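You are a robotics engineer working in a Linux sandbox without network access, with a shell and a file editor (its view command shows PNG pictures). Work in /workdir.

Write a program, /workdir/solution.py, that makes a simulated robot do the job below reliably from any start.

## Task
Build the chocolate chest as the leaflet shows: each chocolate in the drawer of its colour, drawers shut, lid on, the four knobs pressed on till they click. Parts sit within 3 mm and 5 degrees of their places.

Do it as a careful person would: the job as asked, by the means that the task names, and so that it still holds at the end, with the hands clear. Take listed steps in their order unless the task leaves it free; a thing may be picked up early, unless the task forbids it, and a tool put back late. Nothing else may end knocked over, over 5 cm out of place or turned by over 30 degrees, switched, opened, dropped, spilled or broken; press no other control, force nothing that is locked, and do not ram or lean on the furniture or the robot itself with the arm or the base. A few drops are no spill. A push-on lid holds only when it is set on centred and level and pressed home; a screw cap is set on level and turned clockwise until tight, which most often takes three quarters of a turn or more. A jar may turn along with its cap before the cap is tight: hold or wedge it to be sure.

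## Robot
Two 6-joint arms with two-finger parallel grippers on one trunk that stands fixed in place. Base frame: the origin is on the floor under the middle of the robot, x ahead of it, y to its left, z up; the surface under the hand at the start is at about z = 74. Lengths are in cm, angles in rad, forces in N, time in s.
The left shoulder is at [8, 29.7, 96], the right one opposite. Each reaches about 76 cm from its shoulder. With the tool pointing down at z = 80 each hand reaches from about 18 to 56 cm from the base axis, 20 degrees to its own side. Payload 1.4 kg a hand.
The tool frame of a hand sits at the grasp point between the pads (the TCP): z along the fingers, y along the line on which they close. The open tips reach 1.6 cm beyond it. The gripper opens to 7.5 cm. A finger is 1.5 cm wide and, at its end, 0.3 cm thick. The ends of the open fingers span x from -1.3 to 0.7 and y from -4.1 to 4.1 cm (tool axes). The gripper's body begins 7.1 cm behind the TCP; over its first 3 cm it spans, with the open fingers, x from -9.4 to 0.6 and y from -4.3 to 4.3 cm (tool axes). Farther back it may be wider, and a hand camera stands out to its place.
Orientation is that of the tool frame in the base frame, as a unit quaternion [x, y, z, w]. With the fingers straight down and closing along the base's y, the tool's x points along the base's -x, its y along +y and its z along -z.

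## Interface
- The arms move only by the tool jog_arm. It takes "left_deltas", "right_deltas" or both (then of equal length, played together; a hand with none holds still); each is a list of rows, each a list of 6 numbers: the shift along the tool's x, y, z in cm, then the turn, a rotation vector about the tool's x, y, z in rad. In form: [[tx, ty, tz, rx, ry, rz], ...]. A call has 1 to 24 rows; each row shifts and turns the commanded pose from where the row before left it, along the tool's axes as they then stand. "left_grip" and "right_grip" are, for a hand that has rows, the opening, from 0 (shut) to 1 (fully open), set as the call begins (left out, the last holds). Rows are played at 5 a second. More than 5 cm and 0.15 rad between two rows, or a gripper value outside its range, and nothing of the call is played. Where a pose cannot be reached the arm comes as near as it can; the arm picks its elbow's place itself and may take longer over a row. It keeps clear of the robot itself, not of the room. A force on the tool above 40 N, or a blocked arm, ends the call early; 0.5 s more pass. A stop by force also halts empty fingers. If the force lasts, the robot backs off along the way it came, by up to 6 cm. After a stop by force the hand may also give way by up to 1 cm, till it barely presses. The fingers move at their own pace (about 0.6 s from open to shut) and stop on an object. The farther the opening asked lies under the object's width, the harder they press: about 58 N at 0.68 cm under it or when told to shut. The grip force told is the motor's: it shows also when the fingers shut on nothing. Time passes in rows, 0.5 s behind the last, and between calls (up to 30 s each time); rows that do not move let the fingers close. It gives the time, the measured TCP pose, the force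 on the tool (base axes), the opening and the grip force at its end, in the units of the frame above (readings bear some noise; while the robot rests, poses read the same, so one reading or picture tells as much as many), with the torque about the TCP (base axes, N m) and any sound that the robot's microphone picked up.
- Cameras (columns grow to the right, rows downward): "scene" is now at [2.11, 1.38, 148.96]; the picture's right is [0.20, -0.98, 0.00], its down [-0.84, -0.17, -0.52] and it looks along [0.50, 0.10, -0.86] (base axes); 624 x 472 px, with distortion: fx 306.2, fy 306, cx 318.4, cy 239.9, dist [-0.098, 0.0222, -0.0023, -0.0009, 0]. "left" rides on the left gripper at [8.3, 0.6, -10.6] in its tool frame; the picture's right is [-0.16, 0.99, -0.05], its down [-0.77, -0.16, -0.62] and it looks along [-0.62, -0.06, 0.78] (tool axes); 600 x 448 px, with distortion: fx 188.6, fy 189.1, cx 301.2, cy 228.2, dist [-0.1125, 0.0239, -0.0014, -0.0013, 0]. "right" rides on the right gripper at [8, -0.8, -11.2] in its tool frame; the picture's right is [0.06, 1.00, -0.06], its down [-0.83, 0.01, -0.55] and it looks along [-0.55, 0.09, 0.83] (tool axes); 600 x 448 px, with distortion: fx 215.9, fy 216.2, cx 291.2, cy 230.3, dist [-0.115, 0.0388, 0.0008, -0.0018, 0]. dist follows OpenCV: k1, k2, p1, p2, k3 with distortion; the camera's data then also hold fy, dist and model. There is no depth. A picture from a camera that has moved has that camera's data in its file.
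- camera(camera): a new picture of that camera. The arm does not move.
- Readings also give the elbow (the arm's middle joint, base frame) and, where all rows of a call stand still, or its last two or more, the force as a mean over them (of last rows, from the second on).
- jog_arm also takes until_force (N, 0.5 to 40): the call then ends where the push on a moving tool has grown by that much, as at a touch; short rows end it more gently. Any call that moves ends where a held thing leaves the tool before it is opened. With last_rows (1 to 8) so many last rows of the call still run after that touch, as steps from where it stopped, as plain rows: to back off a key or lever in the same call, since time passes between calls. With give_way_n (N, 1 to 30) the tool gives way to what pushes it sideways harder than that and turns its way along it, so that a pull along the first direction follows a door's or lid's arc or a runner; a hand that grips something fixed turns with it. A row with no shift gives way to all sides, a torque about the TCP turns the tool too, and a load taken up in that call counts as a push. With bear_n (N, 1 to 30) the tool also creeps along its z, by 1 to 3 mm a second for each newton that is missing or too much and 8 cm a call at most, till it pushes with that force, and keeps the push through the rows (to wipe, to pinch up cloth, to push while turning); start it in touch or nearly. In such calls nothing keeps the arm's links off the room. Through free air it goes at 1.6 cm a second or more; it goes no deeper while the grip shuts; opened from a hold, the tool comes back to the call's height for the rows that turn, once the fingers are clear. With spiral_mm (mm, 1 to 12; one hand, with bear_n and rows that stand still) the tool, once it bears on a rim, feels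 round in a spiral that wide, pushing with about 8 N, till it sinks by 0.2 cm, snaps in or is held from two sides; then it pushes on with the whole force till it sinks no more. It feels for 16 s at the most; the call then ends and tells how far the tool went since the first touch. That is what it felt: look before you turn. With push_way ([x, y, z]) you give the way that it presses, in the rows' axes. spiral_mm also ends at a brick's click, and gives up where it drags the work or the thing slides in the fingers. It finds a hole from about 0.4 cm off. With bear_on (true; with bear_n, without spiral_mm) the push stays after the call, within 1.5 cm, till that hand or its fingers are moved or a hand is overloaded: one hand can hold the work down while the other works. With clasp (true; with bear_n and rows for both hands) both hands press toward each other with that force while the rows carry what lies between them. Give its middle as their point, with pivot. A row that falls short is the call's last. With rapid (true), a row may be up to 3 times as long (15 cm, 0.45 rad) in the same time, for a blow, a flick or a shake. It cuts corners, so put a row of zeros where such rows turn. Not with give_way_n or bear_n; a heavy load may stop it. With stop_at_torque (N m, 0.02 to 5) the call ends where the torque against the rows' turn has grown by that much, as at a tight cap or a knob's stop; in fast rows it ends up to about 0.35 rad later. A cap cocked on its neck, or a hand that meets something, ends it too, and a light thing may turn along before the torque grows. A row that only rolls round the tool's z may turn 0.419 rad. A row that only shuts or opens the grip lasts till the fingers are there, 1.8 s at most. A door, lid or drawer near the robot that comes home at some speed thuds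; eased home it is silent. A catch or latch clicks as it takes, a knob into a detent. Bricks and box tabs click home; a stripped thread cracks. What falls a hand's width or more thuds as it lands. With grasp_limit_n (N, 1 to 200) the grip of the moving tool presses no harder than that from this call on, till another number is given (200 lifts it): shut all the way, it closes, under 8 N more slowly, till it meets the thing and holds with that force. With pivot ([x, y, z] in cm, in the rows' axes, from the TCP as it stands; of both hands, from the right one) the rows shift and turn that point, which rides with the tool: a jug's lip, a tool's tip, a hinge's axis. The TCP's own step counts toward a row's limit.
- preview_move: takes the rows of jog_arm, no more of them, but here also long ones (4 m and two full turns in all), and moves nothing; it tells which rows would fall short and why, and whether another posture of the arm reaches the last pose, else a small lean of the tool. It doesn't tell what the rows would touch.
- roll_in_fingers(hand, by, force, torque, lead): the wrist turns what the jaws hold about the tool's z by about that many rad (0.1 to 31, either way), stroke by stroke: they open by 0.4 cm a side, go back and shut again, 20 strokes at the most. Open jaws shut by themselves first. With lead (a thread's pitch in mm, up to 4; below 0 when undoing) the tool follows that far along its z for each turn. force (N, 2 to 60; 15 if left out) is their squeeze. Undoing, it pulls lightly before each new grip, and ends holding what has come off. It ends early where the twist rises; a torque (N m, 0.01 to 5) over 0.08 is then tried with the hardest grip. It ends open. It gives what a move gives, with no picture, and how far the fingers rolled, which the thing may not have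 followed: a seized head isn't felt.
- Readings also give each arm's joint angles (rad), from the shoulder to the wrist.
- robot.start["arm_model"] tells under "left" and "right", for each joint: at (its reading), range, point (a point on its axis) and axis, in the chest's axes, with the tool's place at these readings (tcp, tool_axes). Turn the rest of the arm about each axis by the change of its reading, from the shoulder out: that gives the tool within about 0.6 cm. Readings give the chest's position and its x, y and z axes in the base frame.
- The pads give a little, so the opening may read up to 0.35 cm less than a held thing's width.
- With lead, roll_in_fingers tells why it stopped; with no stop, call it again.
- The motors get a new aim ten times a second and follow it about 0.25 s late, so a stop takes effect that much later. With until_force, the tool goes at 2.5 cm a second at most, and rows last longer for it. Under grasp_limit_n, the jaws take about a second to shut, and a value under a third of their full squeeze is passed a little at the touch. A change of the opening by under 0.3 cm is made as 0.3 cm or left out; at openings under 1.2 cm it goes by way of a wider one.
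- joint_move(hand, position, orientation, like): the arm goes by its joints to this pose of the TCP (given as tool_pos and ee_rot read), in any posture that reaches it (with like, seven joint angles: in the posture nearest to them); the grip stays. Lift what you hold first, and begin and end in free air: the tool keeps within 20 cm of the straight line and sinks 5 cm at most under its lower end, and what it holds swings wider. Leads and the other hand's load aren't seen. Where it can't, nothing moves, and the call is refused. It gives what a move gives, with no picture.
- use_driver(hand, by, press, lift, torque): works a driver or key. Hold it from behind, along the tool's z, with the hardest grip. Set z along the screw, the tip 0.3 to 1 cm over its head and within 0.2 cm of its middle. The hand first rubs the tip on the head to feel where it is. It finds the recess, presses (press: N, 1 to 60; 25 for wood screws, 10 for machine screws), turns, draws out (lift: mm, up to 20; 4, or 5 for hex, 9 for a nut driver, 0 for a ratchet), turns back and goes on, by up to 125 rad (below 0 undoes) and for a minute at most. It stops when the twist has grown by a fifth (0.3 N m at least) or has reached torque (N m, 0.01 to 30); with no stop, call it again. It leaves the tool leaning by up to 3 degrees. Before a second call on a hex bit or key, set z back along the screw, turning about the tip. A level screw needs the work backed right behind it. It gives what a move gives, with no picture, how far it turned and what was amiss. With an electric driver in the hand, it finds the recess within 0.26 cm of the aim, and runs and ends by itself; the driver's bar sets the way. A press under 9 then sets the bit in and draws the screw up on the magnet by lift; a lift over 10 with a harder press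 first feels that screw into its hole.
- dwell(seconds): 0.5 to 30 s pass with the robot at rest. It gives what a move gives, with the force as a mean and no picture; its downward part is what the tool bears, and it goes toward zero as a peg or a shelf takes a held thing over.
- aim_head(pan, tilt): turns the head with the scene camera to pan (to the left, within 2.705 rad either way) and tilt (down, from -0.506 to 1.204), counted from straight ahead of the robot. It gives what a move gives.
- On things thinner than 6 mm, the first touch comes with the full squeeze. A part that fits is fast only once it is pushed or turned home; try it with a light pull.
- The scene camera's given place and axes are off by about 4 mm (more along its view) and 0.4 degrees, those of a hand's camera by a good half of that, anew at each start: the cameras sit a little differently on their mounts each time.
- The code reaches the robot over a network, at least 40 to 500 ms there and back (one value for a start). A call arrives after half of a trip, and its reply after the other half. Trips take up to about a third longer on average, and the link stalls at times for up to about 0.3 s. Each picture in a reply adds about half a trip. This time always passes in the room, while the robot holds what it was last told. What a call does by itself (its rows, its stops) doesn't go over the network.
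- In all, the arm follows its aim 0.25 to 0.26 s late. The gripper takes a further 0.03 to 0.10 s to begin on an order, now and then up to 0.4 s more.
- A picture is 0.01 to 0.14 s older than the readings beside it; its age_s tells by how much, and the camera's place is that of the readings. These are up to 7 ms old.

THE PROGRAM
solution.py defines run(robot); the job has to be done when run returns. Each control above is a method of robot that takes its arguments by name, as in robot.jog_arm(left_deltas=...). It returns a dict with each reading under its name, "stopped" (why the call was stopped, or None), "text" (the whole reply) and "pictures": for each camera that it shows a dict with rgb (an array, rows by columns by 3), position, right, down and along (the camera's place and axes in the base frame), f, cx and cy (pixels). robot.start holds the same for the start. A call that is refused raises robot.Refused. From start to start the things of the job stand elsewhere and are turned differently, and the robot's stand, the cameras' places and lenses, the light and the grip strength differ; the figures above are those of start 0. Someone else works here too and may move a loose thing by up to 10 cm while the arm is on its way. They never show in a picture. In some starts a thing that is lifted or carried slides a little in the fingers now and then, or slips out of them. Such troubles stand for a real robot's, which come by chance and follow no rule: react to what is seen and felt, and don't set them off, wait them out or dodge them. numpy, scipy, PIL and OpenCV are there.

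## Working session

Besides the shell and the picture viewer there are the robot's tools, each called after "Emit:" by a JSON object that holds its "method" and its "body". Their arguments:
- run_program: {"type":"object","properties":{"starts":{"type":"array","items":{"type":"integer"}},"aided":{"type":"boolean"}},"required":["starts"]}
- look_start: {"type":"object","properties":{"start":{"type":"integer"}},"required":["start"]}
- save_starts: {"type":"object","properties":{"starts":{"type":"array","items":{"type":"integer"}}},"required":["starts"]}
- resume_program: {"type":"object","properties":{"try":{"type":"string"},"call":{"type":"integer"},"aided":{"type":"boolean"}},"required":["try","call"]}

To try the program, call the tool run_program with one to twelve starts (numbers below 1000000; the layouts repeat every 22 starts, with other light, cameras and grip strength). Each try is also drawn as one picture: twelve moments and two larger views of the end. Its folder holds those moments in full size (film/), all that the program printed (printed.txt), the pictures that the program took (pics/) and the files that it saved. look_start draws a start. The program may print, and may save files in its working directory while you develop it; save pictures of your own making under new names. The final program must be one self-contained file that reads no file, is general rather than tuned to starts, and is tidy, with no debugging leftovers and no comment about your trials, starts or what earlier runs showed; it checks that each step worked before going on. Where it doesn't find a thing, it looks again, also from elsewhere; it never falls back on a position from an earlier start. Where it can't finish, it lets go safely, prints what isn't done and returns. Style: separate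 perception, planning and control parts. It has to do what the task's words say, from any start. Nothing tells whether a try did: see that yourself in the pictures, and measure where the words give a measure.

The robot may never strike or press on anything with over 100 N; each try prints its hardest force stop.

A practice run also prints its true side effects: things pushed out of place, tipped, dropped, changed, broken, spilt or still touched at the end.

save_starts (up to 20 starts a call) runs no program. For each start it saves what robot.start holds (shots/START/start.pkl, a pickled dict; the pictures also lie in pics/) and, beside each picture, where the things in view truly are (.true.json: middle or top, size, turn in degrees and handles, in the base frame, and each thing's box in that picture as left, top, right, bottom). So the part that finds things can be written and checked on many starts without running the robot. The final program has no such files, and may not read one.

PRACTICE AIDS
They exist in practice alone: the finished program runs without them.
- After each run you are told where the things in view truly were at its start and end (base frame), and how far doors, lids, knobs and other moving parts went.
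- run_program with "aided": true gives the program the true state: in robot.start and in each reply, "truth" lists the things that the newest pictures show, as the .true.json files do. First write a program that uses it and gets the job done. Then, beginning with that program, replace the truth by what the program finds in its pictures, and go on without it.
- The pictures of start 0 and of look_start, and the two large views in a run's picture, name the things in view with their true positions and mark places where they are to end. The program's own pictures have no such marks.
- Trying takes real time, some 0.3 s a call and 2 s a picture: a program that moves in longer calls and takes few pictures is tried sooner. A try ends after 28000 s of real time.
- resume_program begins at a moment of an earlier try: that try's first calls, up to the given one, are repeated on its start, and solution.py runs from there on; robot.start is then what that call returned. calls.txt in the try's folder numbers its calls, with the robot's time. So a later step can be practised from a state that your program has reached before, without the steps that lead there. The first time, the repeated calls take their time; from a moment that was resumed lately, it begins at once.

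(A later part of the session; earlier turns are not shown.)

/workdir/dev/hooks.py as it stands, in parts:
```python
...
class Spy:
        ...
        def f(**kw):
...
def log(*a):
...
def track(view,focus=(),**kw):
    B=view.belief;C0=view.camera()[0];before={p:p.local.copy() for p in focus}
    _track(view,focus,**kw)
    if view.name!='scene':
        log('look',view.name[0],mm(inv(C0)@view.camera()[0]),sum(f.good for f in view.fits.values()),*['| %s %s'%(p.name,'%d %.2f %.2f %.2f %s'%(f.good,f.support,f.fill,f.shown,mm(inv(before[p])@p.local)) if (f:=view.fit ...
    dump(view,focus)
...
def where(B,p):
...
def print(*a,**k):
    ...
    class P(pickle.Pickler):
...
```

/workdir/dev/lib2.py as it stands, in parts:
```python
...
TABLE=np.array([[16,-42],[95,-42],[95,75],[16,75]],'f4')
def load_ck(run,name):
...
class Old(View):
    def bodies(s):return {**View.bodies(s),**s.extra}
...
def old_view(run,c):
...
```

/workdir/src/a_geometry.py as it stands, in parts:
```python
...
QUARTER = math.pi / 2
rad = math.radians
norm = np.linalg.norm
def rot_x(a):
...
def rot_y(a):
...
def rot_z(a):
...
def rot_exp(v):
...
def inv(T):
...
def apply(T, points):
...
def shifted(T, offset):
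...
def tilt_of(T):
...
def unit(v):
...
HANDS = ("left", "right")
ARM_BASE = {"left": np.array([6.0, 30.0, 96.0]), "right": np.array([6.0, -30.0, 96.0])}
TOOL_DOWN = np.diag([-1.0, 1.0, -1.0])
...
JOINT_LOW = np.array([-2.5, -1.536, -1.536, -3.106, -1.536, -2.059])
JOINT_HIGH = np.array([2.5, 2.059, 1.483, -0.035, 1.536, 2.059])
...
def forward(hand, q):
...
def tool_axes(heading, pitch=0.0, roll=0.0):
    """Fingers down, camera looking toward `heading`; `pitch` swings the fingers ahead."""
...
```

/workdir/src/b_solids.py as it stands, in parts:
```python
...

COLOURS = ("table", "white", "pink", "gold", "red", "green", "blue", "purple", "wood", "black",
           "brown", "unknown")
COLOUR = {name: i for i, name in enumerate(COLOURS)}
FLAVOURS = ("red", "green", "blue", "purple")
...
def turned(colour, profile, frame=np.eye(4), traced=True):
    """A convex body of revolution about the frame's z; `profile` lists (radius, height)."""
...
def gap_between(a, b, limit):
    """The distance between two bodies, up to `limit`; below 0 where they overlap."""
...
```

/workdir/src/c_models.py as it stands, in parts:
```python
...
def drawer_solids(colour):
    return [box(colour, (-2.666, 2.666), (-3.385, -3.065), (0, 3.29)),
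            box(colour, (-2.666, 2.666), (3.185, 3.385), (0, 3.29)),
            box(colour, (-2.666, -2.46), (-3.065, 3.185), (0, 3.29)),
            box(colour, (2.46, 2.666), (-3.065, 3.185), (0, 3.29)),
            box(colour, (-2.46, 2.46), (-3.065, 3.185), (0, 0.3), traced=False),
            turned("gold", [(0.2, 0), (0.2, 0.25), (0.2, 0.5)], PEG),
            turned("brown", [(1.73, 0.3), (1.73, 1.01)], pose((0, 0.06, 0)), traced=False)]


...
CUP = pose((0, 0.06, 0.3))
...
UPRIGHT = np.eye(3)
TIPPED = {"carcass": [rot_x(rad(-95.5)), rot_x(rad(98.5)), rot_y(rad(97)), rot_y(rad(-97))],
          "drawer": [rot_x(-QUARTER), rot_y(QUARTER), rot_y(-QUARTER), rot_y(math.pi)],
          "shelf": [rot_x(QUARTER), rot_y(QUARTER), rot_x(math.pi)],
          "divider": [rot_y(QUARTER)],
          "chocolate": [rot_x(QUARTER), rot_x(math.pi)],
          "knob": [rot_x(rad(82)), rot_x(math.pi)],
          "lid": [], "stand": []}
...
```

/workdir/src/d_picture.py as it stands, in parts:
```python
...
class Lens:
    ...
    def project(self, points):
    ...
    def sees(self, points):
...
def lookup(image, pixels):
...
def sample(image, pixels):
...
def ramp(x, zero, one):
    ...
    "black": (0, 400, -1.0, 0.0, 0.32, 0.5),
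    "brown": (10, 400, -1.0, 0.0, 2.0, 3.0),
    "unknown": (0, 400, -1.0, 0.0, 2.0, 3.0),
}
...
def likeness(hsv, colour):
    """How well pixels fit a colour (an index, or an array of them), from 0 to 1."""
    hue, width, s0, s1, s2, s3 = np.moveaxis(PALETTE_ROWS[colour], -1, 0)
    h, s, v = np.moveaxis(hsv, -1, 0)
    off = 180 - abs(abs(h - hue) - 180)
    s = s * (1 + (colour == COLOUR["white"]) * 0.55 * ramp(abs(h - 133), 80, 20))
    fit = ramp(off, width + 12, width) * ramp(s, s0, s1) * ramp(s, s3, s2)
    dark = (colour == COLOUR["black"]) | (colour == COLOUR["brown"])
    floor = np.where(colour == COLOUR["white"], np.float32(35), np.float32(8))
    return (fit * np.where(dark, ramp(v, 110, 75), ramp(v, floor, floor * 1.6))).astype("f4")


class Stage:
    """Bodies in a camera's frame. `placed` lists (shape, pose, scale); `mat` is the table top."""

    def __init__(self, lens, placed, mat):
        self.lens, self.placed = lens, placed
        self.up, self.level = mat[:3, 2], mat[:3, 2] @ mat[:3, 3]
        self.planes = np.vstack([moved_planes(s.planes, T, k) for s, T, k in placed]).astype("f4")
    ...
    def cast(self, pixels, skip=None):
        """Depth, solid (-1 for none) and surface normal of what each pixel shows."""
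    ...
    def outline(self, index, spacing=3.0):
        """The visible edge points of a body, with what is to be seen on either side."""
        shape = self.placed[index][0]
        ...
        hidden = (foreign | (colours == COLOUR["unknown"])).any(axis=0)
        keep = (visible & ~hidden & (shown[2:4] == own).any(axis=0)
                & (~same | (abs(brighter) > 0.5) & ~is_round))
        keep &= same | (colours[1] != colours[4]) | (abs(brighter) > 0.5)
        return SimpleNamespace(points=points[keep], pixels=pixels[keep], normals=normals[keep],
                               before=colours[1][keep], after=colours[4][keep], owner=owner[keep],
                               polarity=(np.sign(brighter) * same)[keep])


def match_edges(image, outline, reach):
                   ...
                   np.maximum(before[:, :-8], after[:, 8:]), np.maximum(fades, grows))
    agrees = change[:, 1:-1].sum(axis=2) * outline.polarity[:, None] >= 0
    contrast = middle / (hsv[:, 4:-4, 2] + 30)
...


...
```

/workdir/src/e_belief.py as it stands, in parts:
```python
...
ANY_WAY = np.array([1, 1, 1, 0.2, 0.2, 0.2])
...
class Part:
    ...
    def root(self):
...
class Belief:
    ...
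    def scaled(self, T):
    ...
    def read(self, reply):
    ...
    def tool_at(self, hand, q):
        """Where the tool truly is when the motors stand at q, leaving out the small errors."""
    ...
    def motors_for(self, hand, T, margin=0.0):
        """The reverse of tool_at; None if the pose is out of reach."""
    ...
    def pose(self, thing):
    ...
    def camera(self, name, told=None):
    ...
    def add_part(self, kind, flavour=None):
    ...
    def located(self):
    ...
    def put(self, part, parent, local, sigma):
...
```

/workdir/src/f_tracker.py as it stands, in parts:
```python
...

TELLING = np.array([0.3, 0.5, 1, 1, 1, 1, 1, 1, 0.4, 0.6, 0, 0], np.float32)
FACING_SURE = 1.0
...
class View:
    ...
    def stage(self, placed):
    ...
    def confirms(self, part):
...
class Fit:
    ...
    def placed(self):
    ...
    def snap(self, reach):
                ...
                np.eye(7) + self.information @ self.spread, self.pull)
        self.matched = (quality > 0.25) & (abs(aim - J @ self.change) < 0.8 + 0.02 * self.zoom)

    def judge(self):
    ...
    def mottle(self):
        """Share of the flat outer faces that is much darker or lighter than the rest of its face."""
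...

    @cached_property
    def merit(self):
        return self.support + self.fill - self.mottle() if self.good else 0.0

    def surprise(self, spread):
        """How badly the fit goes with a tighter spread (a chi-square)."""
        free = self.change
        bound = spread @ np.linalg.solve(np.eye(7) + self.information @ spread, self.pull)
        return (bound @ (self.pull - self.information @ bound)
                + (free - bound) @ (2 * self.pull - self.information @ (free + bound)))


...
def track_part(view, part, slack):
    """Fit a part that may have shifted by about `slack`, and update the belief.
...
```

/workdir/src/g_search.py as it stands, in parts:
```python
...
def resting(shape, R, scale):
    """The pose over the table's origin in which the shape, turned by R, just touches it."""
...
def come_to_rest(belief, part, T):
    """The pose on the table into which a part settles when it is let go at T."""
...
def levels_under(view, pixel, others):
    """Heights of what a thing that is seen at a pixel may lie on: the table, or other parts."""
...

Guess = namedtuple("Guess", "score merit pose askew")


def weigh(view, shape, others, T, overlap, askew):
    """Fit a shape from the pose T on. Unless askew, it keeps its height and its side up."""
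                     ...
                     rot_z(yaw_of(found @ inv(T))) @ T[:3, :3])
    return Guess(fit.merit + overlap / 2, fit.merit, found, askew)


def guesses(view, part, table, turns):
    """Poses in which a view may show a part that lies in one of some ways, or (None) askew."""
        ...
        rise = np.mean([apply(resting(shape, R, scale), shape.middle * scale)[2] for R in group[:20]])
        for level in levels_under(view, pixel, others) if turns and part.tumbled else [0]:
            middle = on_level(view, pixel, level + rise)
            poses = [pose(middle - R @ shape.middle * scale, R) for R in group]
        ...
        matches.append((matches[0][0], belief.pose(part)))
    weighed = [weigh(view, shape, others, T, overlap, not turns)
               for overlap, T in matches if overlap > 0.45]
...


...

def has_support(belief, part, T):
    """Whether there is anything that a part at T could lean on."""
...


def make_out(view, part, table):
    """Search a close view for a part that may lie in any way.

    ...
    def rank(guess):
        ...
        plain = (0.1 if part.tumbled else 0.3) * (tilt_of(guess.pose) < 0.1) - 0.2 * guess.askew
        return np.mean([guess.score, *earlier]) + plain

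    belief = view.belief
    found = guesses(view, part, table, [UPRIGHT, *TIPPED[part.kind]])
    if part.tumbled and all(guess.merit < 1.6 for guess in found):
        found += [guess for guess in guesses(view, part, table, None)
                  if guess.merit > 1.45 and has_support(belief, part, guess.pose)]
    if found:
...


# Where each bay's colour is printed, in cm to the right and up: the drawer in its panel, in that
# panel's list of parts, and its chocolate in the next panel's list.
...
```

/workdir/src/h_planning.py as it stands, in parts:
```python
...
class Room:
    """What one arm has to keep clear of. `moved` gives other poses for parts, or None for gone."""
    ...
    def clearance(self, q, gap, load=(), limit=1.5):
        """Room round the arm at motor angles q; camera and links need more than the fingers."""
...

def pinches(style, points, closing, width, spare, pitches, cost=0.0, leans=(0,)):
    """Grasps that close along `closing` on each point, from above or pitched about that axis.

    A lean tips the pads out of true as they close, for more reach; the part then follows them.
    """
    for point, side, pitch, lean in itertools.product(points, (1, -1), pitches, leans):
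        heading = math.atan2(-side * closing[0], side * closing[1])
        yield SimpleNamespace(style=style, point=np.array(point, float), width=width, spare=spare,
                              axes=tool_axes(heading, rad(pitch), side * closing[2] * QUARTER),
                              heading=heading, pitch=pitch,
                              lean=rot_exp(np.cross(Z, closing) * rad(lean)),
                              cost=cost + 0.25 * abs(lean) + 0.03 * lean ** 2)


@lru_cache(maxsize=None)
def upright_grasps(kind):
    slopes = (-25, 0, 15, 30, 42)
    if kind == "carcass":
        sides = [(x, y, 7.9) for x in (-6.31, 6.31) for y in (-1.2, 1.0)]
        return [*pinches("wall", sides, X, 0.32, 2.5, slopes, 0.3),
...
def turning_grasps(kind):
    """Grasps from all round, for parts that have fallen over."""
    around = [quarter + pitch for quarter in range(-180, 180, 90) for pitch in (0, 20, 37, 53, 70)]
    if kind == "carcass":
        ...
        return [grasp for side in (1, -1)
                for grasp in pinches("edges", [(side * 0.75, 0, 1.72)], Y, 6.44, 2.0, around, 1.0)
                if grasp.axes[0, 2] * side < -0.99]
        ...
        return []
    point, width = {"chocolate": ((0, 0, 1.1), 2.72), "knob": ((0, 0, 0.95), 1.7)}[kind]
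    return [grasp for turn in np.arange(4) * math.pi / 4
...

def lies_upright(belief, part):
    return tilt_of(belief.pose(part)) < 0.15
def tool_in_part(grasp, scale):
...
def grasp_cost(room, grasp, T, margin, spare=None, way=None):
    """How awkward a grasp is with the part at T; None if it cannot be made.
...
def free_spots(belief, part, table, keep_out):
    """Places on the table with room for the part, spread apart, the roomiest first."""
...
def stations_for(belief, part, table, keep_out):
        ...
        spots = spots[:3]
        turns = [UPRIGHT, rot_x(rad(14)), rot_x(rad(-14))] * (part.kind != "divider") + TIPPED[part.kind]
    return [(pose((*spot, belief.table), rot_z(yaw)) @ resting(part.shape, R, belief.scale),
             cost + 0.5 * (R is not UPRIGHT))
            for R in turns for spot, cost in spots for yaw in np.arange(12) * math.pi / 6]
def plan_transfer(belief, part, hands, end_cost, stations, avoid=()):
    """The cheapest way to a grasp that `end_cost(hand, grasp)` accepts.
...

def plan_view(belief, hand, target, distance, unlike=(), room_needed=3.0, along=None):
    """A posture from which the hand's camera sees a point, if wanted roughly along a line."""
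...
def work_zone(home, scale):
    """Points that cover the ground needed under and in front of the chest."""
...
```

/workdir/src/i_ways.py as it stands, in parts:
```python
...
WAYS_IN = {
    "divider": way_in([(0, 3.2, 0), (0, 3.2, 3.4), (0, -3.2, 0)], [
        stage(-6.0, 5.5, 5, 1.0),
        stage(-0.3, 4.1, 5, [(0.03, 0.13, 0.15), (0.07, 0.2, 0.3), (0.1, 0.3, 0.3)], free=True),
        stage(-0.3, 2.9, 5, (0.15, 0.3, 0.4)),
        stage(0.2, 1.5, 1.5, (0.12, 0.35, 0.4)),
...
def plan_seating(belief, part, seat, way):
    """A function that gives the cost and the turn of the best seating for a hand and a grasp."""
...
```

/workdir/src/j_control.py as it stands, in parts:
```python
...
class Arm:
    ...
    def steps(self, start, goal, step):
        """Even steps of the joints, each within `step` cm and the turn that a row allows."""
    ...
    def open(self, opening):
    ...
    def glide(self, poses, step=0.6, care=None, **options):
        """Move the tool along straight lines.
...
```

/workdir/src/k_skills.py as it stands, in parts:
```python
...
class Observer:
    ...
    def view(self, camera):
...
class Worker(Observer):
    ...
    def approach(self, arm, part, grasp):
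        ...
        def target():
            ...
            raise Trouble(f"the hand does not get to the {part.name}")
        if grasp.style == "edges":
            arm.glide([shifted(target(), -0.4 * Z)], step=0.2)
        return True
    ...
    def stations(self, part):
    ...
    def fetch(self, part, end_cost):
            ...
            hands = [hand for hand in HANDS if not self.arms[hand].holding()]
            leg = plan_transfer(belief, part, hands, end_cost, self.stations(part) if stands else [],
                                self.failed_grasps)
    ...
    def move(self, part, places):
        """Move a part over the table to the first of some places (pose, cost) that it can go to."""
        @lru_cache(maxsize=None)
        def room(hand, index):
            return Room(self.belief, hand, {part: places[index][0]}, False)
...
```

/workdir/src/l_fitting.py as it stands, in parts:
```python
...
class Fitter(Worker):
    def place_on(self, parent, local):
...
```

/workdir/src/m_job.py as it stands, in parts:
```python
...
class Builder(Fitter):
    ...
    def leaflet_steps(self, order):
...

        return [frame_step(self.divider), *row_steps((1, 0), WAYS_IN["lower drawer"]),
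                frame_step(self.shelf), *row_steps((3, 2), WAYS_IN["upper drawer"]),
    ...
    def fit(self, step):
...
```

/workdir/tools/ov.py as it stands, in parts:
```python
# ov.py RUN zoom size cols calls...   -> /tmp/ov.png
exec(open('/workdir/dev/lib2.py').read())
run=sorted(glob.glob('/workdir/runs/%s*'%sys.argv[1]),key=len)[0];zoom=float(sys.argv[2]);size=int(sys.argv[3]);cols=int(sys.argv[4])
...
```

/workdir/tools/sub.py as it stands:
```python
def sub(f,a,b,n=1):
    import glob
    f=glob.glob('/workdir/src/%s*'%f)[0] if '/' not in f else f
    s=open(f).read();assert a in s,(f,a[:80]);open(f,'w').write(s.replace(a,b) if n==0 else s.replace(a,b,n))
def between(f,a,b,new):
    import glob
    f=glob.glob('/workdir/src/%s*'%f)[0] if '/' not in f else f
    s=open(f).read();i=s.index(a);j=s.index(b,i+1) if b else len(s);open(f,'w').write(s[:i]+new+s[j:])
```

View /tmp/ov.png

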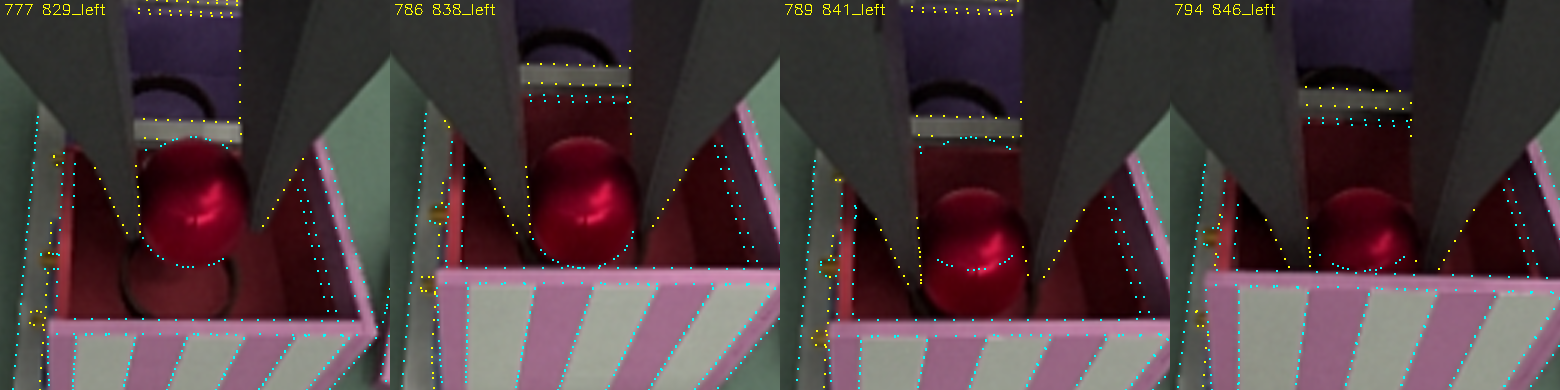

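```bash
cd /workdir && cat > /tmp/e.py <<'EOF'
exec(open('/workdir/tools/sub.py').read())
sub('b_','''"wood", "black",
           "brown", "unknown")''','''"wood", "black",
           "unknown")''')
sub('c_','turned("brown", [(1.73','turned(colour, [(1.73')
sub('d_','''    "brown": (10, 400, -1.0, 0.0, 2.0, 3.0),\n''','')
sub('d_','''    dark = (colour == COLOUR["black"]) | (colour == COLOUR["brown"])\n''','''    dark = colour == COLOUR["black"]\n''')
sub('f_','0.4, 0.6, 0, 0]','0.4, 0.6, 0]')
sub('d_','''class Stage:''','''def vividness(hsv):
    """Saturation that fades in the dark. Foil has more of it than paper of the same hue."""
    return hsv[..., 1] * hsv[..., 2] / (hsv[..., 2] + 12)


class Stage:''')
sub('d_','''        keep = (visible & ~hidden & (shown[2:4] == own).any(axis=0)
                & (~same | (abs(brighter) > 0.5) & ~is_round))''','''        foil = is_round & (colours[1] == colours[4]) & (colours[1] != COLOUR["gold"])
        keep = (visible & ~hidden & (shown[2:4] == own).any(axis=0)
                & (~same | foil | (abs(brighter) > 0.5) & ~is_round))''')
sub('d_','''before=colours[1][keep], after=colours[4][keep], owner=owner[keep],
                               polarity=(np.sign(brighter) * same)[keep])''','''before=colours[1][keep], after=colours[4][keep], foil=foil[keep],
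                               polarity=(np.sign(brighter) * (same & ~foil))[keep])''')
sub('d_','''    agrees = change[''','''    if outline.foil.any():
        vivid = vividness(hsv[outline.foil])
        vivid = before[outline.foil] * ramp(vivid - np.percentile(vivid[:, -1], 60), 0.0, 0.13)
        fit[outline.foil] = vivid[:, :-8] - vivid[:, 8:]
    agrees = change[''')
sub('f_','''        self.matched = (quality > 0.25) & (abs(aim - J @ self.change) < 0.8 + 0.02 * self.zoom)
''','''        self.misses = np.where(quality > 0.25, aim - J @ self.change, np.inf)
        self.matched = abs(self.misses) < 0.8 + 0.02 * self.zoom
''')
between('f_','    @cached_property\n    def merit','    def surprise','''    @cached_property
    def merit(self):
        """From 0 to 2. Round things look much alike from all sides, so there the bar is higher."""
        if not self.good:
            return 0.0
        if not self.body[0].is_round.all():
            return self.support + self.fill - self.mottle()
        misses = (self.misses - np.median(self.misses[self.matched])) / (0.25 + 0.025 * self.zoom)
        return np.mean(1 / (1 + misses ** 2)) + self.fill

''')
sub('g_','''Guess = namedtuple''','''def sign_of_foot(view, part, T):
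    """From -1 to 1: whether a round part at T (in the camera's frame) shows its foot, if it should.

    A knob has its dark socket there, and a chocolate is evenly lit.
    """
    angles = np.arange(12) * math.pi / 6
    rings = np.c_[np.cos(angles), np.sin(angles), 0 * angles] * np.c_[[0.1, 0.35, 0.62, 0.8]][..., None]
    pixels = view.lens.project(apply(T, rings * part.shape.high[0] * view.belief.scale))
    light = np.log(sample(view.hsv, pixels)[..., 2] + 10)
    if part.kind == "knob":
        sign = ramp(np.median(light[2]) - light[0].min(), 0.1, 0.4)
    else:
        sign = ramp(light.std(), 0.12, 0.04)
    return (2 * sign - 1) * ramp(unit(T[:3, 3]) @ T[:3, 2], 0.3, 0.6)


Guess = namedtuple''')
sub('g_','def weigh(view, shape, others,','def weigh(view, part, shape, others,')
sub('g_','weigh(view, shape, others, T, overlap, not','weigh(view, part, shape, others, T, overlap, not')
sub('g_','''    return Guess(fit.merit + overlap / 2, fit.merit, found, askew)''','''    hint = FOOT_WEIGHT[part.kind] * sign_of_foot(view, part, fit.placed()[1]) if part.is_round else 0
    return Guess(fit.merit + overlap / 2 + hint, fit.merit, found, askew)''')
sub('g_','''Guess = namedtuple("Guess", "score merit pose askew")
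''','''Guess = namedtuple("Guess", "score merit pose askew")
FOOT_WEIGHT = {"knob": 0.3, "chocolate": 0.12}
''')
EOF
python3 /tmp/e.py; grep -n '\.owner' src/*.py | grep -v 'shape.owner\|self.owner'; cat > /tmp/t2.py <<'EOF'
exec(open('/workdir/dev/lib2.py').read())
def sc(run,c,name):
    v=old_view(run,c);P=[p for p in v.P.values() if p.name==name and v.was[p][2]]
    p=P[0];p.tumbled=True
    G=guesses(v,p,TABLE,[UPRIGHT,*TIPPED[p.kind]]);s={1:0,0:0,-1:0}
    for g in G:s[round(g.pose[2,2])]=max(s[round(g.pose[2,2])],g.score)
    el=math.degrees(math.acos(-unit(v.belief.pose(p)[:3,3]-v.camera()[0][:3,3])[2]))
    return '%d(%.0f°) %.2f %.2f %.2f'%(c,el,*s.values())
for lab,run,name,cs in [('UP','040_start12','green chocolate',(349,352)),('UP','041_start14','purple chocolate',(384,389,392,394)),('UP','041_start14','green chocolate',(445,448,451,453)),('UP','041_start15','green chocolate',(542,545)),('UP','041_start17','red chocolate',(755,758)),('SIDE','041_start17','blue chocolate',(340,343,346,351)),
  ('DOWN','041_start16','knob',(1270,1273,1276,1278)),('UP','041_start16','knob',(1757,1760)),('SIDE','041_start16','knob',(1847,1850,1858,1861)),('SIDE','040_start4','knob',(825,828,833)),('UP','040_start4','knob',(678,681)),('UP','041_start14','purple drawer',(215,218,223,225)),('UP','041_start14','green drawer',(285,288,322,324))]:
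    print(lab,name,' | '.join(sc(run,c,name) for c in cs))
for run,cs,name in (('041_start17',(777,786,789,794),'red chocolate'),('041_start16',(541,),'green chocolate'),('041_start16',(541,),'blue chocolate'),('041_start15',(399,),'green chocolate'),('041_start15',(399,),'purple chocolate'),('041_start17',(409,),'green chocolate')):
  for c in cs:
    v=old_view(run,c);p=v.P.get(name) or v.belief.add_part(*name.split()[::-1])
    if 'red' not in name:v.belief.put(p,v.P[name.split()[0]+' drawer'],v.belief.scaled(CUP),ANY_WAY*.1)
    T=p.local.copy();v.focus=[p];track_part(v,p,.08) or track_part(v,p,.7);f=v.fits[p];print(run,c,name,f.good,'%.2f %.2f'%(f.support,f.fill),(p.local-T)[:3,3].round(2))
EOF
python3 /tmp/t2.py
```

```text
UP green chocolate 349(42°) 2.21 2.21 2.17 | 352(64°) 2.07 2.02 2.07
UP purple chocolate 384(1°) 2.08 1.88 2.08 | 389(26°) 1.98 2.03 1.89 | 392(28°) 2.10 1.95 2.08 | 394(35°) 2.14 2.03 1.95
UP green chocolate 445(9°) 2.01 1.90 1.86 | 448(40°) 2.20 2.16 2.12 | 451(30°) 1.87 2.01 1.90 | 453(35°) 1.94 2.00 1.91
UP green chocolate 542(8°) 2.32 1.91 2.18 | 545(21°) 2.20 1.95 2.21
UP red chocolate 755(2°) 2.38 1.79 2.24 | 758(27°) 2.25 1.85 2.07
SIDE blue chocolate 340(3°) 1.84 2.02 1.71 | 343(22°) 1.97 2.15 1.74 | 346(31°) 1.75 2.18 1.60 | 351(45°) 2.10 2.17 1.90
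DOWN knob 1270(3°) 2.01 1.65 2.42 | 1273(27°) 2.11 1.93 2.60 | 1276(9°) 2.16 1.75 2.49 | 1278(8°) 2.22 1.83 2.54
UP knob 1757(8°) 2.34 1.70 2.02 | 1760(40°) 2.25 1.98 1.68
SIDE knob 1847(9°) 1.84 1.99 1.46 | 1850(50°) 0.00 2.22 1.78 | 1858(8°) 1.79 1.99 1.55 | 1861(49°) 1.85 2.25 1.77
SIDE knob 825(3°) 1.85 2.24 1.53 | 828(30°) 1.80 2.21 1.60 | 833(10°) 1.81 2.15 1.57
UP knob 678(9°) 2.30 1.82 1.94 | 681(40°) 2.24 1.97 1.59
UP purple drawer 215(3°) 1.80 1.59 1.80 | 218(26°) 1.84 1.19 1.59 | 223(59°) 1.87 0.00 1.83 | 225(68°) 1.84 0.00 1.89
UP green drawer 285(1°) 2.22 1.38 1.59 | 288(26°) 1.97 0.00 1.57 | 322(58°) 1.96 0.00 1.81 | 324(68°) 1.82 0.00 1.93
041_start17 777 red chocolate True 0.93 1.00 [0. 0. 0.]
041_start17 786 red chocolate True 0.68 1.00 [ 0.   -0.01  0.  ]
041_start17 789 red chocolate False 0.43 1.00 [0. 0. 0.]
041_start17 794 red chocolate False 0.19 1.00 [0. 0. 0.]
041_start16 541 green chocolate True 0.59 1.00 [0.12 0.01 0.03]
041_start16 541 blue chocolate True 0.56 1.00 [ 0.09 -0.05 -0.04]
041_start15 399 green chocolate False 0.00 1.00 [0. 0. 0.]
041_start15 399 purple chocolate False 0.08 1.00 [0. 0. 0.]
041_start17 409 green chocolate True 0.80 1.00 [-0.07 -0.84  0.69]
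```

```bash
cd /workdir && cat > /tmp/e.py <<'EOF'
exec(open('/workdir/tools/sub.py').read())
sub('g_','''# Where each bay''','''def contrast_in(view, part, drawer):
    """How clearly a patch like a small part stands out anywhere in an open drawer."""
    placed, lens = view.bodies(), view.lens
    placed.pop(part, None)
    spots = np.mgrid[-2.2:2.3:0.2, -2.8:2.9:0.2, 1.7:2].reshape(3, -1).T
    points = apply(placed[drawer][1], spots * view.belief.scale)
    depth = view.stage(list(placed.values())).cast(lens.project(points))[0]
    seen = lens.sees(points) & (depth > points[:, 2])
    hsv = lookup(view.hsv, lens.project(points[seen]))
    vivid, best = likeness(hsv, part.colour) * vividness(hsv), 0.0
    for apart in norm(spots[::3, None] - spots[seen], axis=2) / part.shape.high[0]:
        if (apart < 0.7).sum() > 25 * part.shape.high[0] ** 2 and (apart > 1.25).sum() > 120:
            best = max(best, np.median(vivid[apart < 0.7]) - np.percentile(vivid[apart > 1.25], 80))
    return best


# Where each bay''')
EOF
python3 /tmp/e.py; cat > /tmp/s.py <<'EOF'
exec(open('/workdir/dev/lib2.py').read())
import collections,random
random.seed(0);R=collections.defaultdict(list)
for run in sorted(os.listdir('runs'))[-15:]:
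    cs=[int(f[:-4]) for f in os.listdir('runs/%s/ov'%run)];n=0;random.shuffle(cs)
    for c in cs:
        d=pickle.load(open('runs/%s/ov/%03d.pkl'%(run,c),'rb'))
        if d[0]=='scene' or d[4]<7:continue
        if not any(k[0]=='drawer' and norm(T[:3,3])<35 and -unit(T[:3,3])@T[:3,2]>.9 and T[2,3]>.7*norm(T[:3,3]) for k,T,*_ in d[5]):continue
        n+=1
        if n>14:break
        v=old_view(run,c);pl=v.bodies()
        for fl in FLAVOURS:
            dr=v.P.get(fl+' drawer')
            if not dr:continue
            T=pl[dr][1]
            if norm(T[:3,3])>35 or -unit(T[:3,3])@T[:3,2]<.9:continue
            tr={k:np.array(t['centre']) for k,_,t in v.truth};p=v.P.get(fl+' chocolate') or v.belief.add_part('chocolate',fl)
            full=fl+' chocolate' in tr and fl+' drawer' in tr and norm(tr[fl+' chocolate']-tr[fl+' drawer'])<3 or p.located and norm(pl[p][1][:3,3]-T[:3,3])<2.5
            r=[]
            for K in (12,5,2):
                vividness=lambda h:h[...,1]*h[...,2]/(h[...,2]+K);r.append(contrast_in(v,p,dr))
            if max(r)>0:R[bool(full),fl].append(r)
for k in sorted(R):print(k,len(R[k]),np.percentile(R[k],[0,10,50] if k[0] else [50,95,100],axis=0).T.round(2).tolist())
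EOF
python3 /tmp/s.py
```

```text
(False, 'blue') 13 [[0.02, 0.04, 0.05], [0.03, 0.08, 0.08], [0.04, 0.09, 0.09]]
(False, 'green') 21 [[0.01, 0.07, 0.07], [0.03, 0.1, 0.1], [0.05, 0.12, 0.12]]
(False, 'purple') 9 [[0.01, 0.02, 0.03], [0.02, 0.06, 0.08], [0.03, 0.09, 0.12]]
(False, 'red') 27 [[0.01, 0.05, 0.08], [0.04, 0.08, 0.08], [0.07, 0.1, 0.11]]
(True, 'blue') 11 [[0.24, 0.25, 0.28], [0.19, 0.21, 0.23], [0.15, 0.16, 0.21]]
(True, 'green') 15 [[0.23, 0.27, 0.32], [0.22, 0.27, 0.31], [0.18, 0.24, 0.29]]
(True, 'purple') 12 [[0.22, 0.24, 0.25], [0.18, 0.2, 0.21], [0.16, 0.16, 0.19]]
(True, 'red') 5 [[0.2, 0.21, 0.23], [0.14, 0.15, 0.18], [0.1, 0.1, 0.11]]
```

```bash
cd /workdir && cat > /tmp/e.py <<'EOF'
exec(open('/workdir/tools/sub.py').read())
sub('c_','[rot_x(rad(82)), rot_x(math.pi)]','[rot_x(QUARTER), rot_x(math.pi)]')
between('g_','def contrast_in(','# Where each bay','''def spot_in_drawer(view, part, drawer):
    """Where in an open drawer a patch like a small part stands out; None if nowhere."""
    placed, lens = view.bodies(), view.lens
    placed.pop(part, None)
    spots = np.mgrid[-2.2:2.3:0.2, -2.8:2.9:0.2, 1.7:2].reshape(3, -1).T
    points = apply(placed[drawer][1], spots * view.belief.scale)
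    depth = view.stage(list(placed.values())).cast(lens.project(points))[0]
    seen = lens.sees(points) & (depth > points[:, 2])
    hsv = lookup(view.hsv, lens.project(points[seen]))
    vivid, choices = likeness(hsv, part.colour) * vividness(hsv), [(0.14, None)]
    for spot in spots[::3]:
        apart = norm(spots[seen] - spot, axis=1) / part.shape.high[0]
        patch, rest = vivid[apart < 0.7], vivid[apart > 1.25]
        if len(patch) > 25 * part.shape.high[0] ** 2 and len(rest) > 120:
            choices.append((patch.mean() - np.percentile(rest, 80), spot))
    return max(choices, key=lambda choice: choice[0])[1]


def find_in_drawers(view, part):
    """Whether a small part is seen to have fallen into a drawer."""
    for drawer in view.belief.located():
        if part.is_round and drawer.kind == "drawer" and view.confirms(drawer.root()):
            spot = spot_in_drawer(view, part, drawer)
            if spot is not None:
                view.belief.put(part, drawer, pose(spot - part.shape.middle), ANY_WAY * 0.3)
                return True
    return False


''')
between('g_','def has_support','def make_out','''def gap_to_others(belief, part, T, shrink=0.0):
    """The distance, up to 1 cm, from a part at T that is made smaller by `shrink` to the others."""
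    scale = belief.scale * (1 - shrink / part.shape.radius)
    body = part.shape, T @ pose(part.shape.middle * (belief.scale - scale)), scale
    return min(gap_between(body, (p.shape, belief.pose(p), belief.scale), 1.0)
               for p in belief.located() if p.root() is not part)


''')
sub('g_','''        return np.mean([guess.score, *earlier]) + plain
''','''        overlaps = gap_to_others(belief, part, guess.pose, 0.8) < -0.05
        return np.mean([guess.score, *earlier]) + plain - 0.4 * overlaps
''')
sub('g_','if guess.merit > 1.45 and has_support(belief, part, guess.pose)]','if guess.merit > 1.3 and gap_to_others(belief, part, guess.pose) < 0.8]')
sub('g_','if part.tumbled and all(guess.merit < 1.6 for guess in found):','if part.tumbled and not part.is_round and all(guess.merit < 1.6 for guess in found):')
sub('g_','''        for level in levels_under(view, pixel, others) if turns and part.tumbled else [0]:
''','''        levels = levels_under(view, pixel, others) if turns else (0.5, 3.5, 7)
        for level in levels if part.tumbled else [0]:
''')
sub('h_','def pinches(style, points, closing, width, spare, pitches, cost=0.0, leans=(0,)):','def pinches(style, points, closing, width, spare, pitches, cost=0.0, leans=(0,), short=0.0, press=None):')
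between('h_','''    A lean tips the pads''','@lru_cache(maxsize=None)\ndef upright_grasps','''    A lean tips the pads out of true as they close, for more reach; the part then follows them.
    The pads stay `short` of the point. Before they close they move on by `press`, into touch.
    """
    for point, side, pitch, lean in itertools.product(points, (1, -1), pitches, leans):
        heading = math.atan2(-side * closing[0], side * closing[1])
        axes = tool_axes(heading, rad(pitch), side * closing[2] * QUARTER)
        yield SimpleNamespace(style=style, point=point - axes[:, 2] * short, width=width, spare=spare,
                              axes=axes, heading=heading, pitch=pitch, press=press,
                              lean=rot_exp(np.cross(Z, closing) * rad(lean)),
                              cost=cost + 0.25 * abs(lean) + 0.03 * lean ** 2)


_, PEG_GRASP = pinches("peg", [(0, -4.45, 1.45)], X, 0.4, 2.4, (42,), press=0.35 * Y)


''')
between('h_','''    point, width = {"chocolate": ((0, 0, 1.1)''','def lies_upright','''    point, width = {"chocolate": ((0, 0, 1.0), 2.72), "knob": ((0, 0, 1.25), 1.7)}[kind]
    return [grasp for turn in np.arange(6) * math.pi / 6 for short in (0.15, 0.5)
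            for grasp in pinches("round", [point], rot_z(turn) @ X, width, 2.2, around, 0.3 + short,
                                 short=short)]


''')
sub('h_','''pinches("edges", [(side * 0.75, 0, 1.72)], Y, 6.44, 2.0, around, 1.0)''','''pinches("edges", [(side * 0.75, 0, 1.72)], Y, 6.44, 2.0, around, 1.0,
                                     press=-0.4 * side * X)''')
sub('k_','''        if grasp.style == "edges":
            arm.glide([shifted(target(), -0.4 * Z)], step=0.2)''','''        if grasp.press is not None:
            arm.glide([shifted(target(), belief.pose(part)[:3, :3] @ grasp.press)], step=0.2)''')
EOF
python3 /tmp/e.py; cat > /tmp/r.py <<'EOF'
exec(open('/workdir/dev/lib2.py').read())
kind,ck,N=sys.argv[1],sys.argv[2],int(sys.argv[3]);rng=np.random.default_rng(1)
for run in ('039_start3','039_start6'):
  job=load_ck(run,ck);B=job.belief;step=job.steps[int(ck)+1];part=step.part;assert part.kind==kind;way=WAYS_IN[kind if kind!='drawer' else 'lower drawer']
  C=B.pose(job.carcass);seating=plan_seating(B,part,job.place_on(step.parent,step.seat),way)
  for f,R in enumerate(TIPPED[kind]):
    out=[]
    for i in range(N):
        while True:
            l=np.array([rng.uniform(-12,12),rng.uniform(-12,8),0]) if i%2 else apply(inv(C),[rng.uniform(22,62),rng.uniform(-25,45),B.table])
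            T=pose([*apply(C,l)[:2],0],rot_z(rng.uniform(0,7)))@resting(part.shape,R,B.scale)
            if gap_to_others(B,part,shifted(T,Z*B.table))>.1 and (abs(l[0])>7.5 or abs(l[1])>4.6):break
        B.put(part,None,T,np.zeros(6));s='';t=time.time()
        for k in range(6):
            leg=plan_transfer(B,part,HANDS,lambda h,g:seating(h,g)[0],job.stations(part))
            if leg is None:s+='FAIL(%s %.0f,%.0f)'%(('c',*l[:2]) if i%2 else ('w',*T[:2,3]));break
            s+=leg[0][0]
            if leg[2] is None:break
            B.put(part,None,shifted(come_to_rest(B,part,leg[2]),-Z*B.table),np.zeros(6));s+='^' if lies_upright(B,part) else '~'
        out.append('%s:%.0f'%(s,time.time()-t))
    print(run,'%.2f'%B.scale,f,*out,flush=True)
EOF
(python3 /tmp/r.py knob 10 14 > /tmp/o1 &  python3 /tmp/r.py chocolate 3 8 > /tmp/o2; wait); cat /tmp/o1 /tmp/o2
```

```text
039_start3 0.92 0 l~l^l:8 l~l^l:9 l^l:3 l^l:3 l^l:3 l^l:3 l~l^l:8 r~l^l:8 r^l:3 l~l^l:9 l~l^l:9 l^l:3 l~l^l:9 l~l^l:8
039_start3 0.92 1 FAIL(w 42,11):6 FAIL(c -8,4):5 FAIL(w 53,-12):4 FAIL(c -7,-10):6 FAIL(w 56,36):5 FAIL(c -5,-12):6 FAIL(w 31,20):5 FAIL(c 11,-9):5 FAIL(w 58,5):5 FAIL(c -11,1):5 FAIL(w 55,37):5 FAIL(c 8,-11):5 FAIL(w 29,1):5 FAIL(c 5,-8):5
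039_start6 1.03 0 l:0 l:3 l:0 l~l:3 FAIL(w 26,-6):3 l:0 l:0 l~l:3 l~l:3 r~l:3 l~l:3 l~l:4 r~l:3 FAIL(c -7,8):3
039_start6 1.03 1 FAIL(w 36,20):5 FAIL(c -0,7):4 FAIL(w 52,6):5 FAIL(c 10,-12):5 FAIL(w 62,-7):5 FAIL(c -9,-8):6 FAIL(w 38,30):5 FAIL(c -10,7):5 FAIL(w 53,12):6 FAIL(c -11,-8):6 FAIL(w 45,-14):5 FAIL(c 5,-6):6 FAIL(w 24,-13):6 FAIL(c 11,4):6
039_start3 0.92 0 r~l^l:10 l^l:3 l^l:3 l^l:3 l~l^l:7 FAIL(c 11,2):4 l^l:3 l^l:3
039_start3 0.92 1 FAIL(w 24,20):4 FAIL(c 2,-7):4 FAIL(w 42,11):4 FAIL(c -8,4):3 FAIL(w 30,-19):4 FAIL(c 9,6):4 FAIL(w 33,-25):4 FAIL(c 11,-9):4
039_start6 1.03 0 FAIL(w 59,4):8 FAIL(c -11,1):5 FAIL(w 56,37):5 r^r:3 r~r^r:7 l^l:3 r^r:3 l^l:3
039_start6 1.03 1 FAIL(w 51,21):4 FAIL(c 12,-7):4 FAIL(w 25,-7):4 FAIL(c 5,-9):4 FAIL(w 39,22):4 FAIL(c -9,-8):4 FAIL(w 52,17):4 FAIL(c -0,-8):4
```

```bash
cd /workdir && cat > /tmp/e.py <<'EOF'
exec(open('/workdir/tools/sub.py').read())
sub('h_','for pitch in (0, 20, 37, 53, 70)]','for pitch in (0, 20, 40, 50, 70)]')
between('h_','''    point, width = {"chocolate": ((0, 0, 1.0)''','def lies_upright','''    middle, width, length = {"chocolate": (1.0, 2.72, 2.27), "knob": (1.25, 1.7, 1.84)}[kind]
    return [grasp for short in (0.15, 0.5) for grasp in (
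        *pinches("round", [Z * middle], X, width, 2.2, around, 0.3 + short, short=short),
        *pinches("ends", [Z * length / 2], Z, length, 2.2, around, 2.0 + short, short=short))]


''')
sub('h_','''        turns = [UPRIGHT, rot_x(rad(14)), rot_x(rad(-14))] * (part.kind != "divider") + TIPPED[part.kind]
''','''        turns = [UPRIGHT, rot_x(rad(14)), rot_x(rad(-14))] * (part.kind != "divider")
        turns += [rot_x(rad(a)) for a in (90, 108, -108)] if part.is_round else TIPPED[part.kind]
''')
sub('h_','''def plan_view(''','''def plan_pick(belief, part, *arguments):
    """Like plan_transfer; a round part on its head has no front, so it is tried in several turns."""
    for _ in range(6 if part.is_round and tilt_of(belief.pose(part)) > 3 else 0):
        if leg := plan_transfer(belief, part, *arguments):
            return leg
        part.local = part.local @ pose(R=rot_z(rad(75)))
    return plan_transfer(belief, part, *arguments)


def plan_view(''')
sub('k_','leg = plan_transfer(','leg = plan_pick(')
sub('/tmp/r.py','leg=plan_transfer','leg=plan_pick')
EOF
python3 /tmp/e.py; (python3 /tmp/r.py knob 10 10 > /tmp/o1 &  python3 /tmp/r.py chocolate 3 8 > /tmp/o2; wait); cat /tmp/o1 /tmp/o2
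```

```text
039_start3 0.92 0 l~l:2 l:0 l:0 l:0 l~l:2 l:0 l~l:2 r~l:2 r~l:2 l~l:2
039_start3 0.92 1 FAIL(w 53,18):14 FAIL(c -11,-1):13 FAIL(w 24,20):14 FAIL(c 2,-7):12 FAIL(w 42,11):12 FAIL(c -8,4):12 FAIL(w 53,-12):12 FAIL(c -7,-10):13 FAIL(w 56,36):13 FAIL(c -5,-12):14
039_start6 1.03 0 l~l:2 l:0 l:0 l~l^l:4 l:0 l~l:2 l~l:2 l:0 l:0 l:0
039_start6 1.03 1 FAIL(w 51,21):12 FAIL(c 9,1):11 FAIL(w 36,13):13 FAIL(c 12,-7):12 FAIL(w 25,-7):12 FAIL(c 5,-9):12 FAIL(w 39,22):13 FAIL(c -9,-8):11 FAIL(w 52,17):12 FAIL(c -0,-8):13
039_start3 0.92 0 r~l^l:8 l^l:2 l^l:2 l^l:2 l~l^l:4 r~l^l:4 l^l:2 l^l:2
039_start3 0.92 1 l~l^l:9 l~l^l:6 l~l^l:4 FAIL(c -8,4):11 r~l~l^l:6 r~l~l^l:9 l~l^l:5 l~l^l:4
039_start6 1.03 0 l^l:5 l~r^r:4 l^l:2 r^r:2 l~l^l:4 l^l:2 l^l:2 l^l:2
039_start6 1.03 1 l~l~l^l:11 r~l~l^l:8 l~l~l^l:10 l~l~l^l:6 l~l~l^l:11 l~l~l^l:12 l~l~l^l:7 l~l~l^l:12
```

```bash
cd /workdir && cat > /tmp/e.py <<'EOF'
exec(open('/workdir/tools/sub.py').read())
sub('h_','''    middle, width, length = {"chocolate": (1.0, 2.72, 2.27), "knob": (1.25, 1.7, 1.84)}[kind]''','''    points, width, length = {"chocolate": ([Z], 2.72, 2.27),
                             "knob": ([1.25 * Z, 0.95 * Z], 1.7, 1.84)}[kind]''')
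sub('h_','[Z * middle], X','points, X')
sub('h_','''def plan_view(''','''def plan_tipping(belief, hand, drawer, spots):
    """Postures that turn a held drawer over above one of some spots, as low as the hand allows."""
    room, load = Room(belief, hand, {drawer: None}, False), [(drawer.shape, drawer.local)]
    middle, choices = apply(drawer.local, drawer.shape.middle), []

    def axes(spot, angles):
        heading, pitch, side, roll = np.radians(angles)
        azimuth = math.atan2(*(spot - ARM_BASE[hand][:2])[::-1])
        return rot_z(azimuth + heading) @ rot_y(-pitch) @ rot_x(side) @ rot_z(roll) @ TOOL_DOWN

    def lowest(spot, R):
        for height in np.arange(5, 13, 0.7):
            q = belief.motors_for(hand, pose(np.append(spot, belief.table + height) - R @ middle, R), 0.04)
            if q is not None and room.clearance(q, belief.arms[hand].gap, load) > 0.9:
                return height, q
        return np.inf, None

    for spot, pitch, side, roll in itertools.product(spots, range(40, 150, 15), (-75, -55, 55, 75),
                                                     (-108, -90, 90, 108)):
        angles = (-0.3 * side, pitch, side, roll)
        opening_up = (axes(spot, angles) @ drawer.local[:3, 2])[2]
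        if opening_up < -0.4:
            choices.append((lowest(spot, axes(spot, angles))[0] + 15 * opening_up, spot, angles))
    for _, spot, angles in sorted(choices, key=lambda choice: choice[0]):
        way = [lowest(spot, axes(spot, step))[1] for step in np.linspace((0, 40, 0, 0), angles, 9)]
        if all(q is not None for q in way):
            return way
    return None


def plan_view(''')
EOF
python3 /tmp/e.py; cat > /tmp/d.py <<'EOF'
exec(open('/workdir/dev/lib2.py').read())
for run in ('039_start3','039_start6','041_start16'):
  job=load_ck(run,'2');B=job.belief;d=job.steps[1].part
  print([grasp_cost(Room(B,'left',None,False),PEG_GRASP,B.pose(job.steps[k].part),.05) for k in (1,2)])
  for g in (PEG_GRASP,[g for g in upright_grasps('drawer') if g.style=='sides' and g.pitch==42][1]):
    B.put(d,'left',inv(tool_in_part(g,B.scale)),np.zeros(6));B.arms['left'].gap=g.width;t=time.time()
    way=plan_tipping(B,'left',d,[s for s,_ in free_spots(B,d,job.table,work_zone(job.home,1))[:3]])
    if way is None:print('none');continue
    P=[B.tool_at('left',q)@d.local for q in way];print('%.1fs'%(time.time()-t),apply(P[0],d.shape.middle)[:2],[(round(math.degrees(tilt_of(T))),round(apply(T,d.shape.middle)[2]-B.table)) for T in P],way[-1])
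EOF
(python3 /tmp/r.py knob 10 8 > /tmp/o1 &  python3 /tmp/d.py > /tmp/o2; wait); cat /tmp/o1 /tmp/o2
```

```text
039_start3 0.92 0 l~l:3 l:0 l:0 l:0 l~l:3 l:0 l~l:3 r~l:3
039_start3 0.92 1 r~l~l:9 l~l:6 l~l~l:9 l~l:3 l~l:11 l~l~l:11 l~l:3 FAIL(c -8,4):18
039_start6 1.03 0 r^l:3 l~l:3 l~l:3 l:0 l~l:2 l:0 l:0 l~l^l:6
039_start6 1.03 1 l~l:3 r~l:4 r~l:10 l~l^l:6 l~l:3 l~l:4 l~l:4 r~l:3
[np.float64(1.528261537722011), np.float64(1.5181983748479562)]
0.2s [40. 34.] [(2, 5), (16, 5), (32, 5), (48, 5), (63, 5), (78, 6), (92, 6), (105, 7), (117, 8)] [ 0.75  0.73  0.64 -1.11 -1.35  0.86]
0.2s [52. 16.] [(2, 5), (16, 5), (32, 5), (47, 5), (62, 5), (77, 5), (90, 6), (103, 7), (114, 9)] [ 0.11  0.95  0.41 -2.36 -1.31  1.88]
[np.float64(1.1935210490977701), np.float64(1.1949553679789027)]
0.2s [52. 18.] [(2, 5), (16, 5), (32, 5), (47, 5), (62, 6), (77, 6), (90, 6), (103, 8), (114, 9)] [ 0.17  0.88  0.43 -2.14 -1.33  1.76]
0.2s [52. 18.] [(2, 5), (16, 5), (32, 5), (47, 5), (62, 6), (77, 6), (90, 7), (103, 9), (114, 10)] [ 0.16  0.92  0.38 -2.17 -1.32  1.8 ]
[np.float64(1.308272663186985), np.float64(1.3088730282327254)]
0.2s [50. 24.] [(2, 5), (16, 5), (32, 5), (48, 5), (63, 6), (78, 6), (92, 6), (105, 6), (117, 8)] [ 0.31  0.83  0.46 -1.77 -1.35  1.61]
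0.2s [50. 24.] [(2, 5), (16, 5), (32, 5), (48, 5), (63, 6), (78, 6), (92, 6), (105, 8), (117, 8)] [ 0.3   0.87  0.44 -1.85 -1.35  1.67]
```

```bash
cd /workdir && cat > /tmp/d2.py <<'EOF'
exec(open('/workdir/dev/lib2.py').read())
job=load_ck('039_start3','2');B=job.belief;d=job.steps[1].part;rng=np.random.default_rng(0)
for p in B.parts:p.located=False
B.put(d,'left',inv(tool_in_part(PEG_GRASP,B.scale)),np.zeros(6));room=Room(B,'left',{d:None},False);best={}
for i in range(250000):
    q=rng.uniform(JOINT_LOW+.05,JOINT_HIGH-.05);q[0]=-.3
    if i%2:q[4]=np.sign(q[4])*1.48
    T=forward('left',q)@d.local;m=apply(T,d.shape.middle);h=int((m[2]-B.table)//2*2);t=math.degrees(tilt_of(T))
    if 4<=h<20 and t>best.get(h,(100,))[0] and q[2]>-1.1 and room.clearance(q,.4,[(d.shape,d.local)])>.9:best[h]=(round(t),m.round(),q.round(2))
for h in sorted(best):print(h,*best[h])
EOF
python3 /tmp/d2.py
```

```text
4 115 [49. 37. 80.] [-0.3   1.1  -0.14 -0.59  1.25 -1.26]
6 127 [23.  4. 83.] [-0.3   0.77  1.05 -2.27 -1.48  1.95]
8 127 [58. 35. 84.] [-0.3   1.13 -0.23 -1.22  1.48 -1.87]
10 128 [37. 41. 86.] [-0.3   0.79  0.55 -0.63  1.48 -0.76]
12 131 [20.  5. 89.] [-0.3   0.87  0.64 -0.11 -1.48  0.28]
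14 130 [27. 44. 91.] [-0.3   0.63  0.9  -0.37  1.48 -0.52]
16 131 [14.  7. 92.] [-0.3   0.67  0.95 -0.21 -1.48  0.21]
18 131 [28. 44. 93.] [-0.3   0.63  0.83 -0.09  1.48 -0.28]
```

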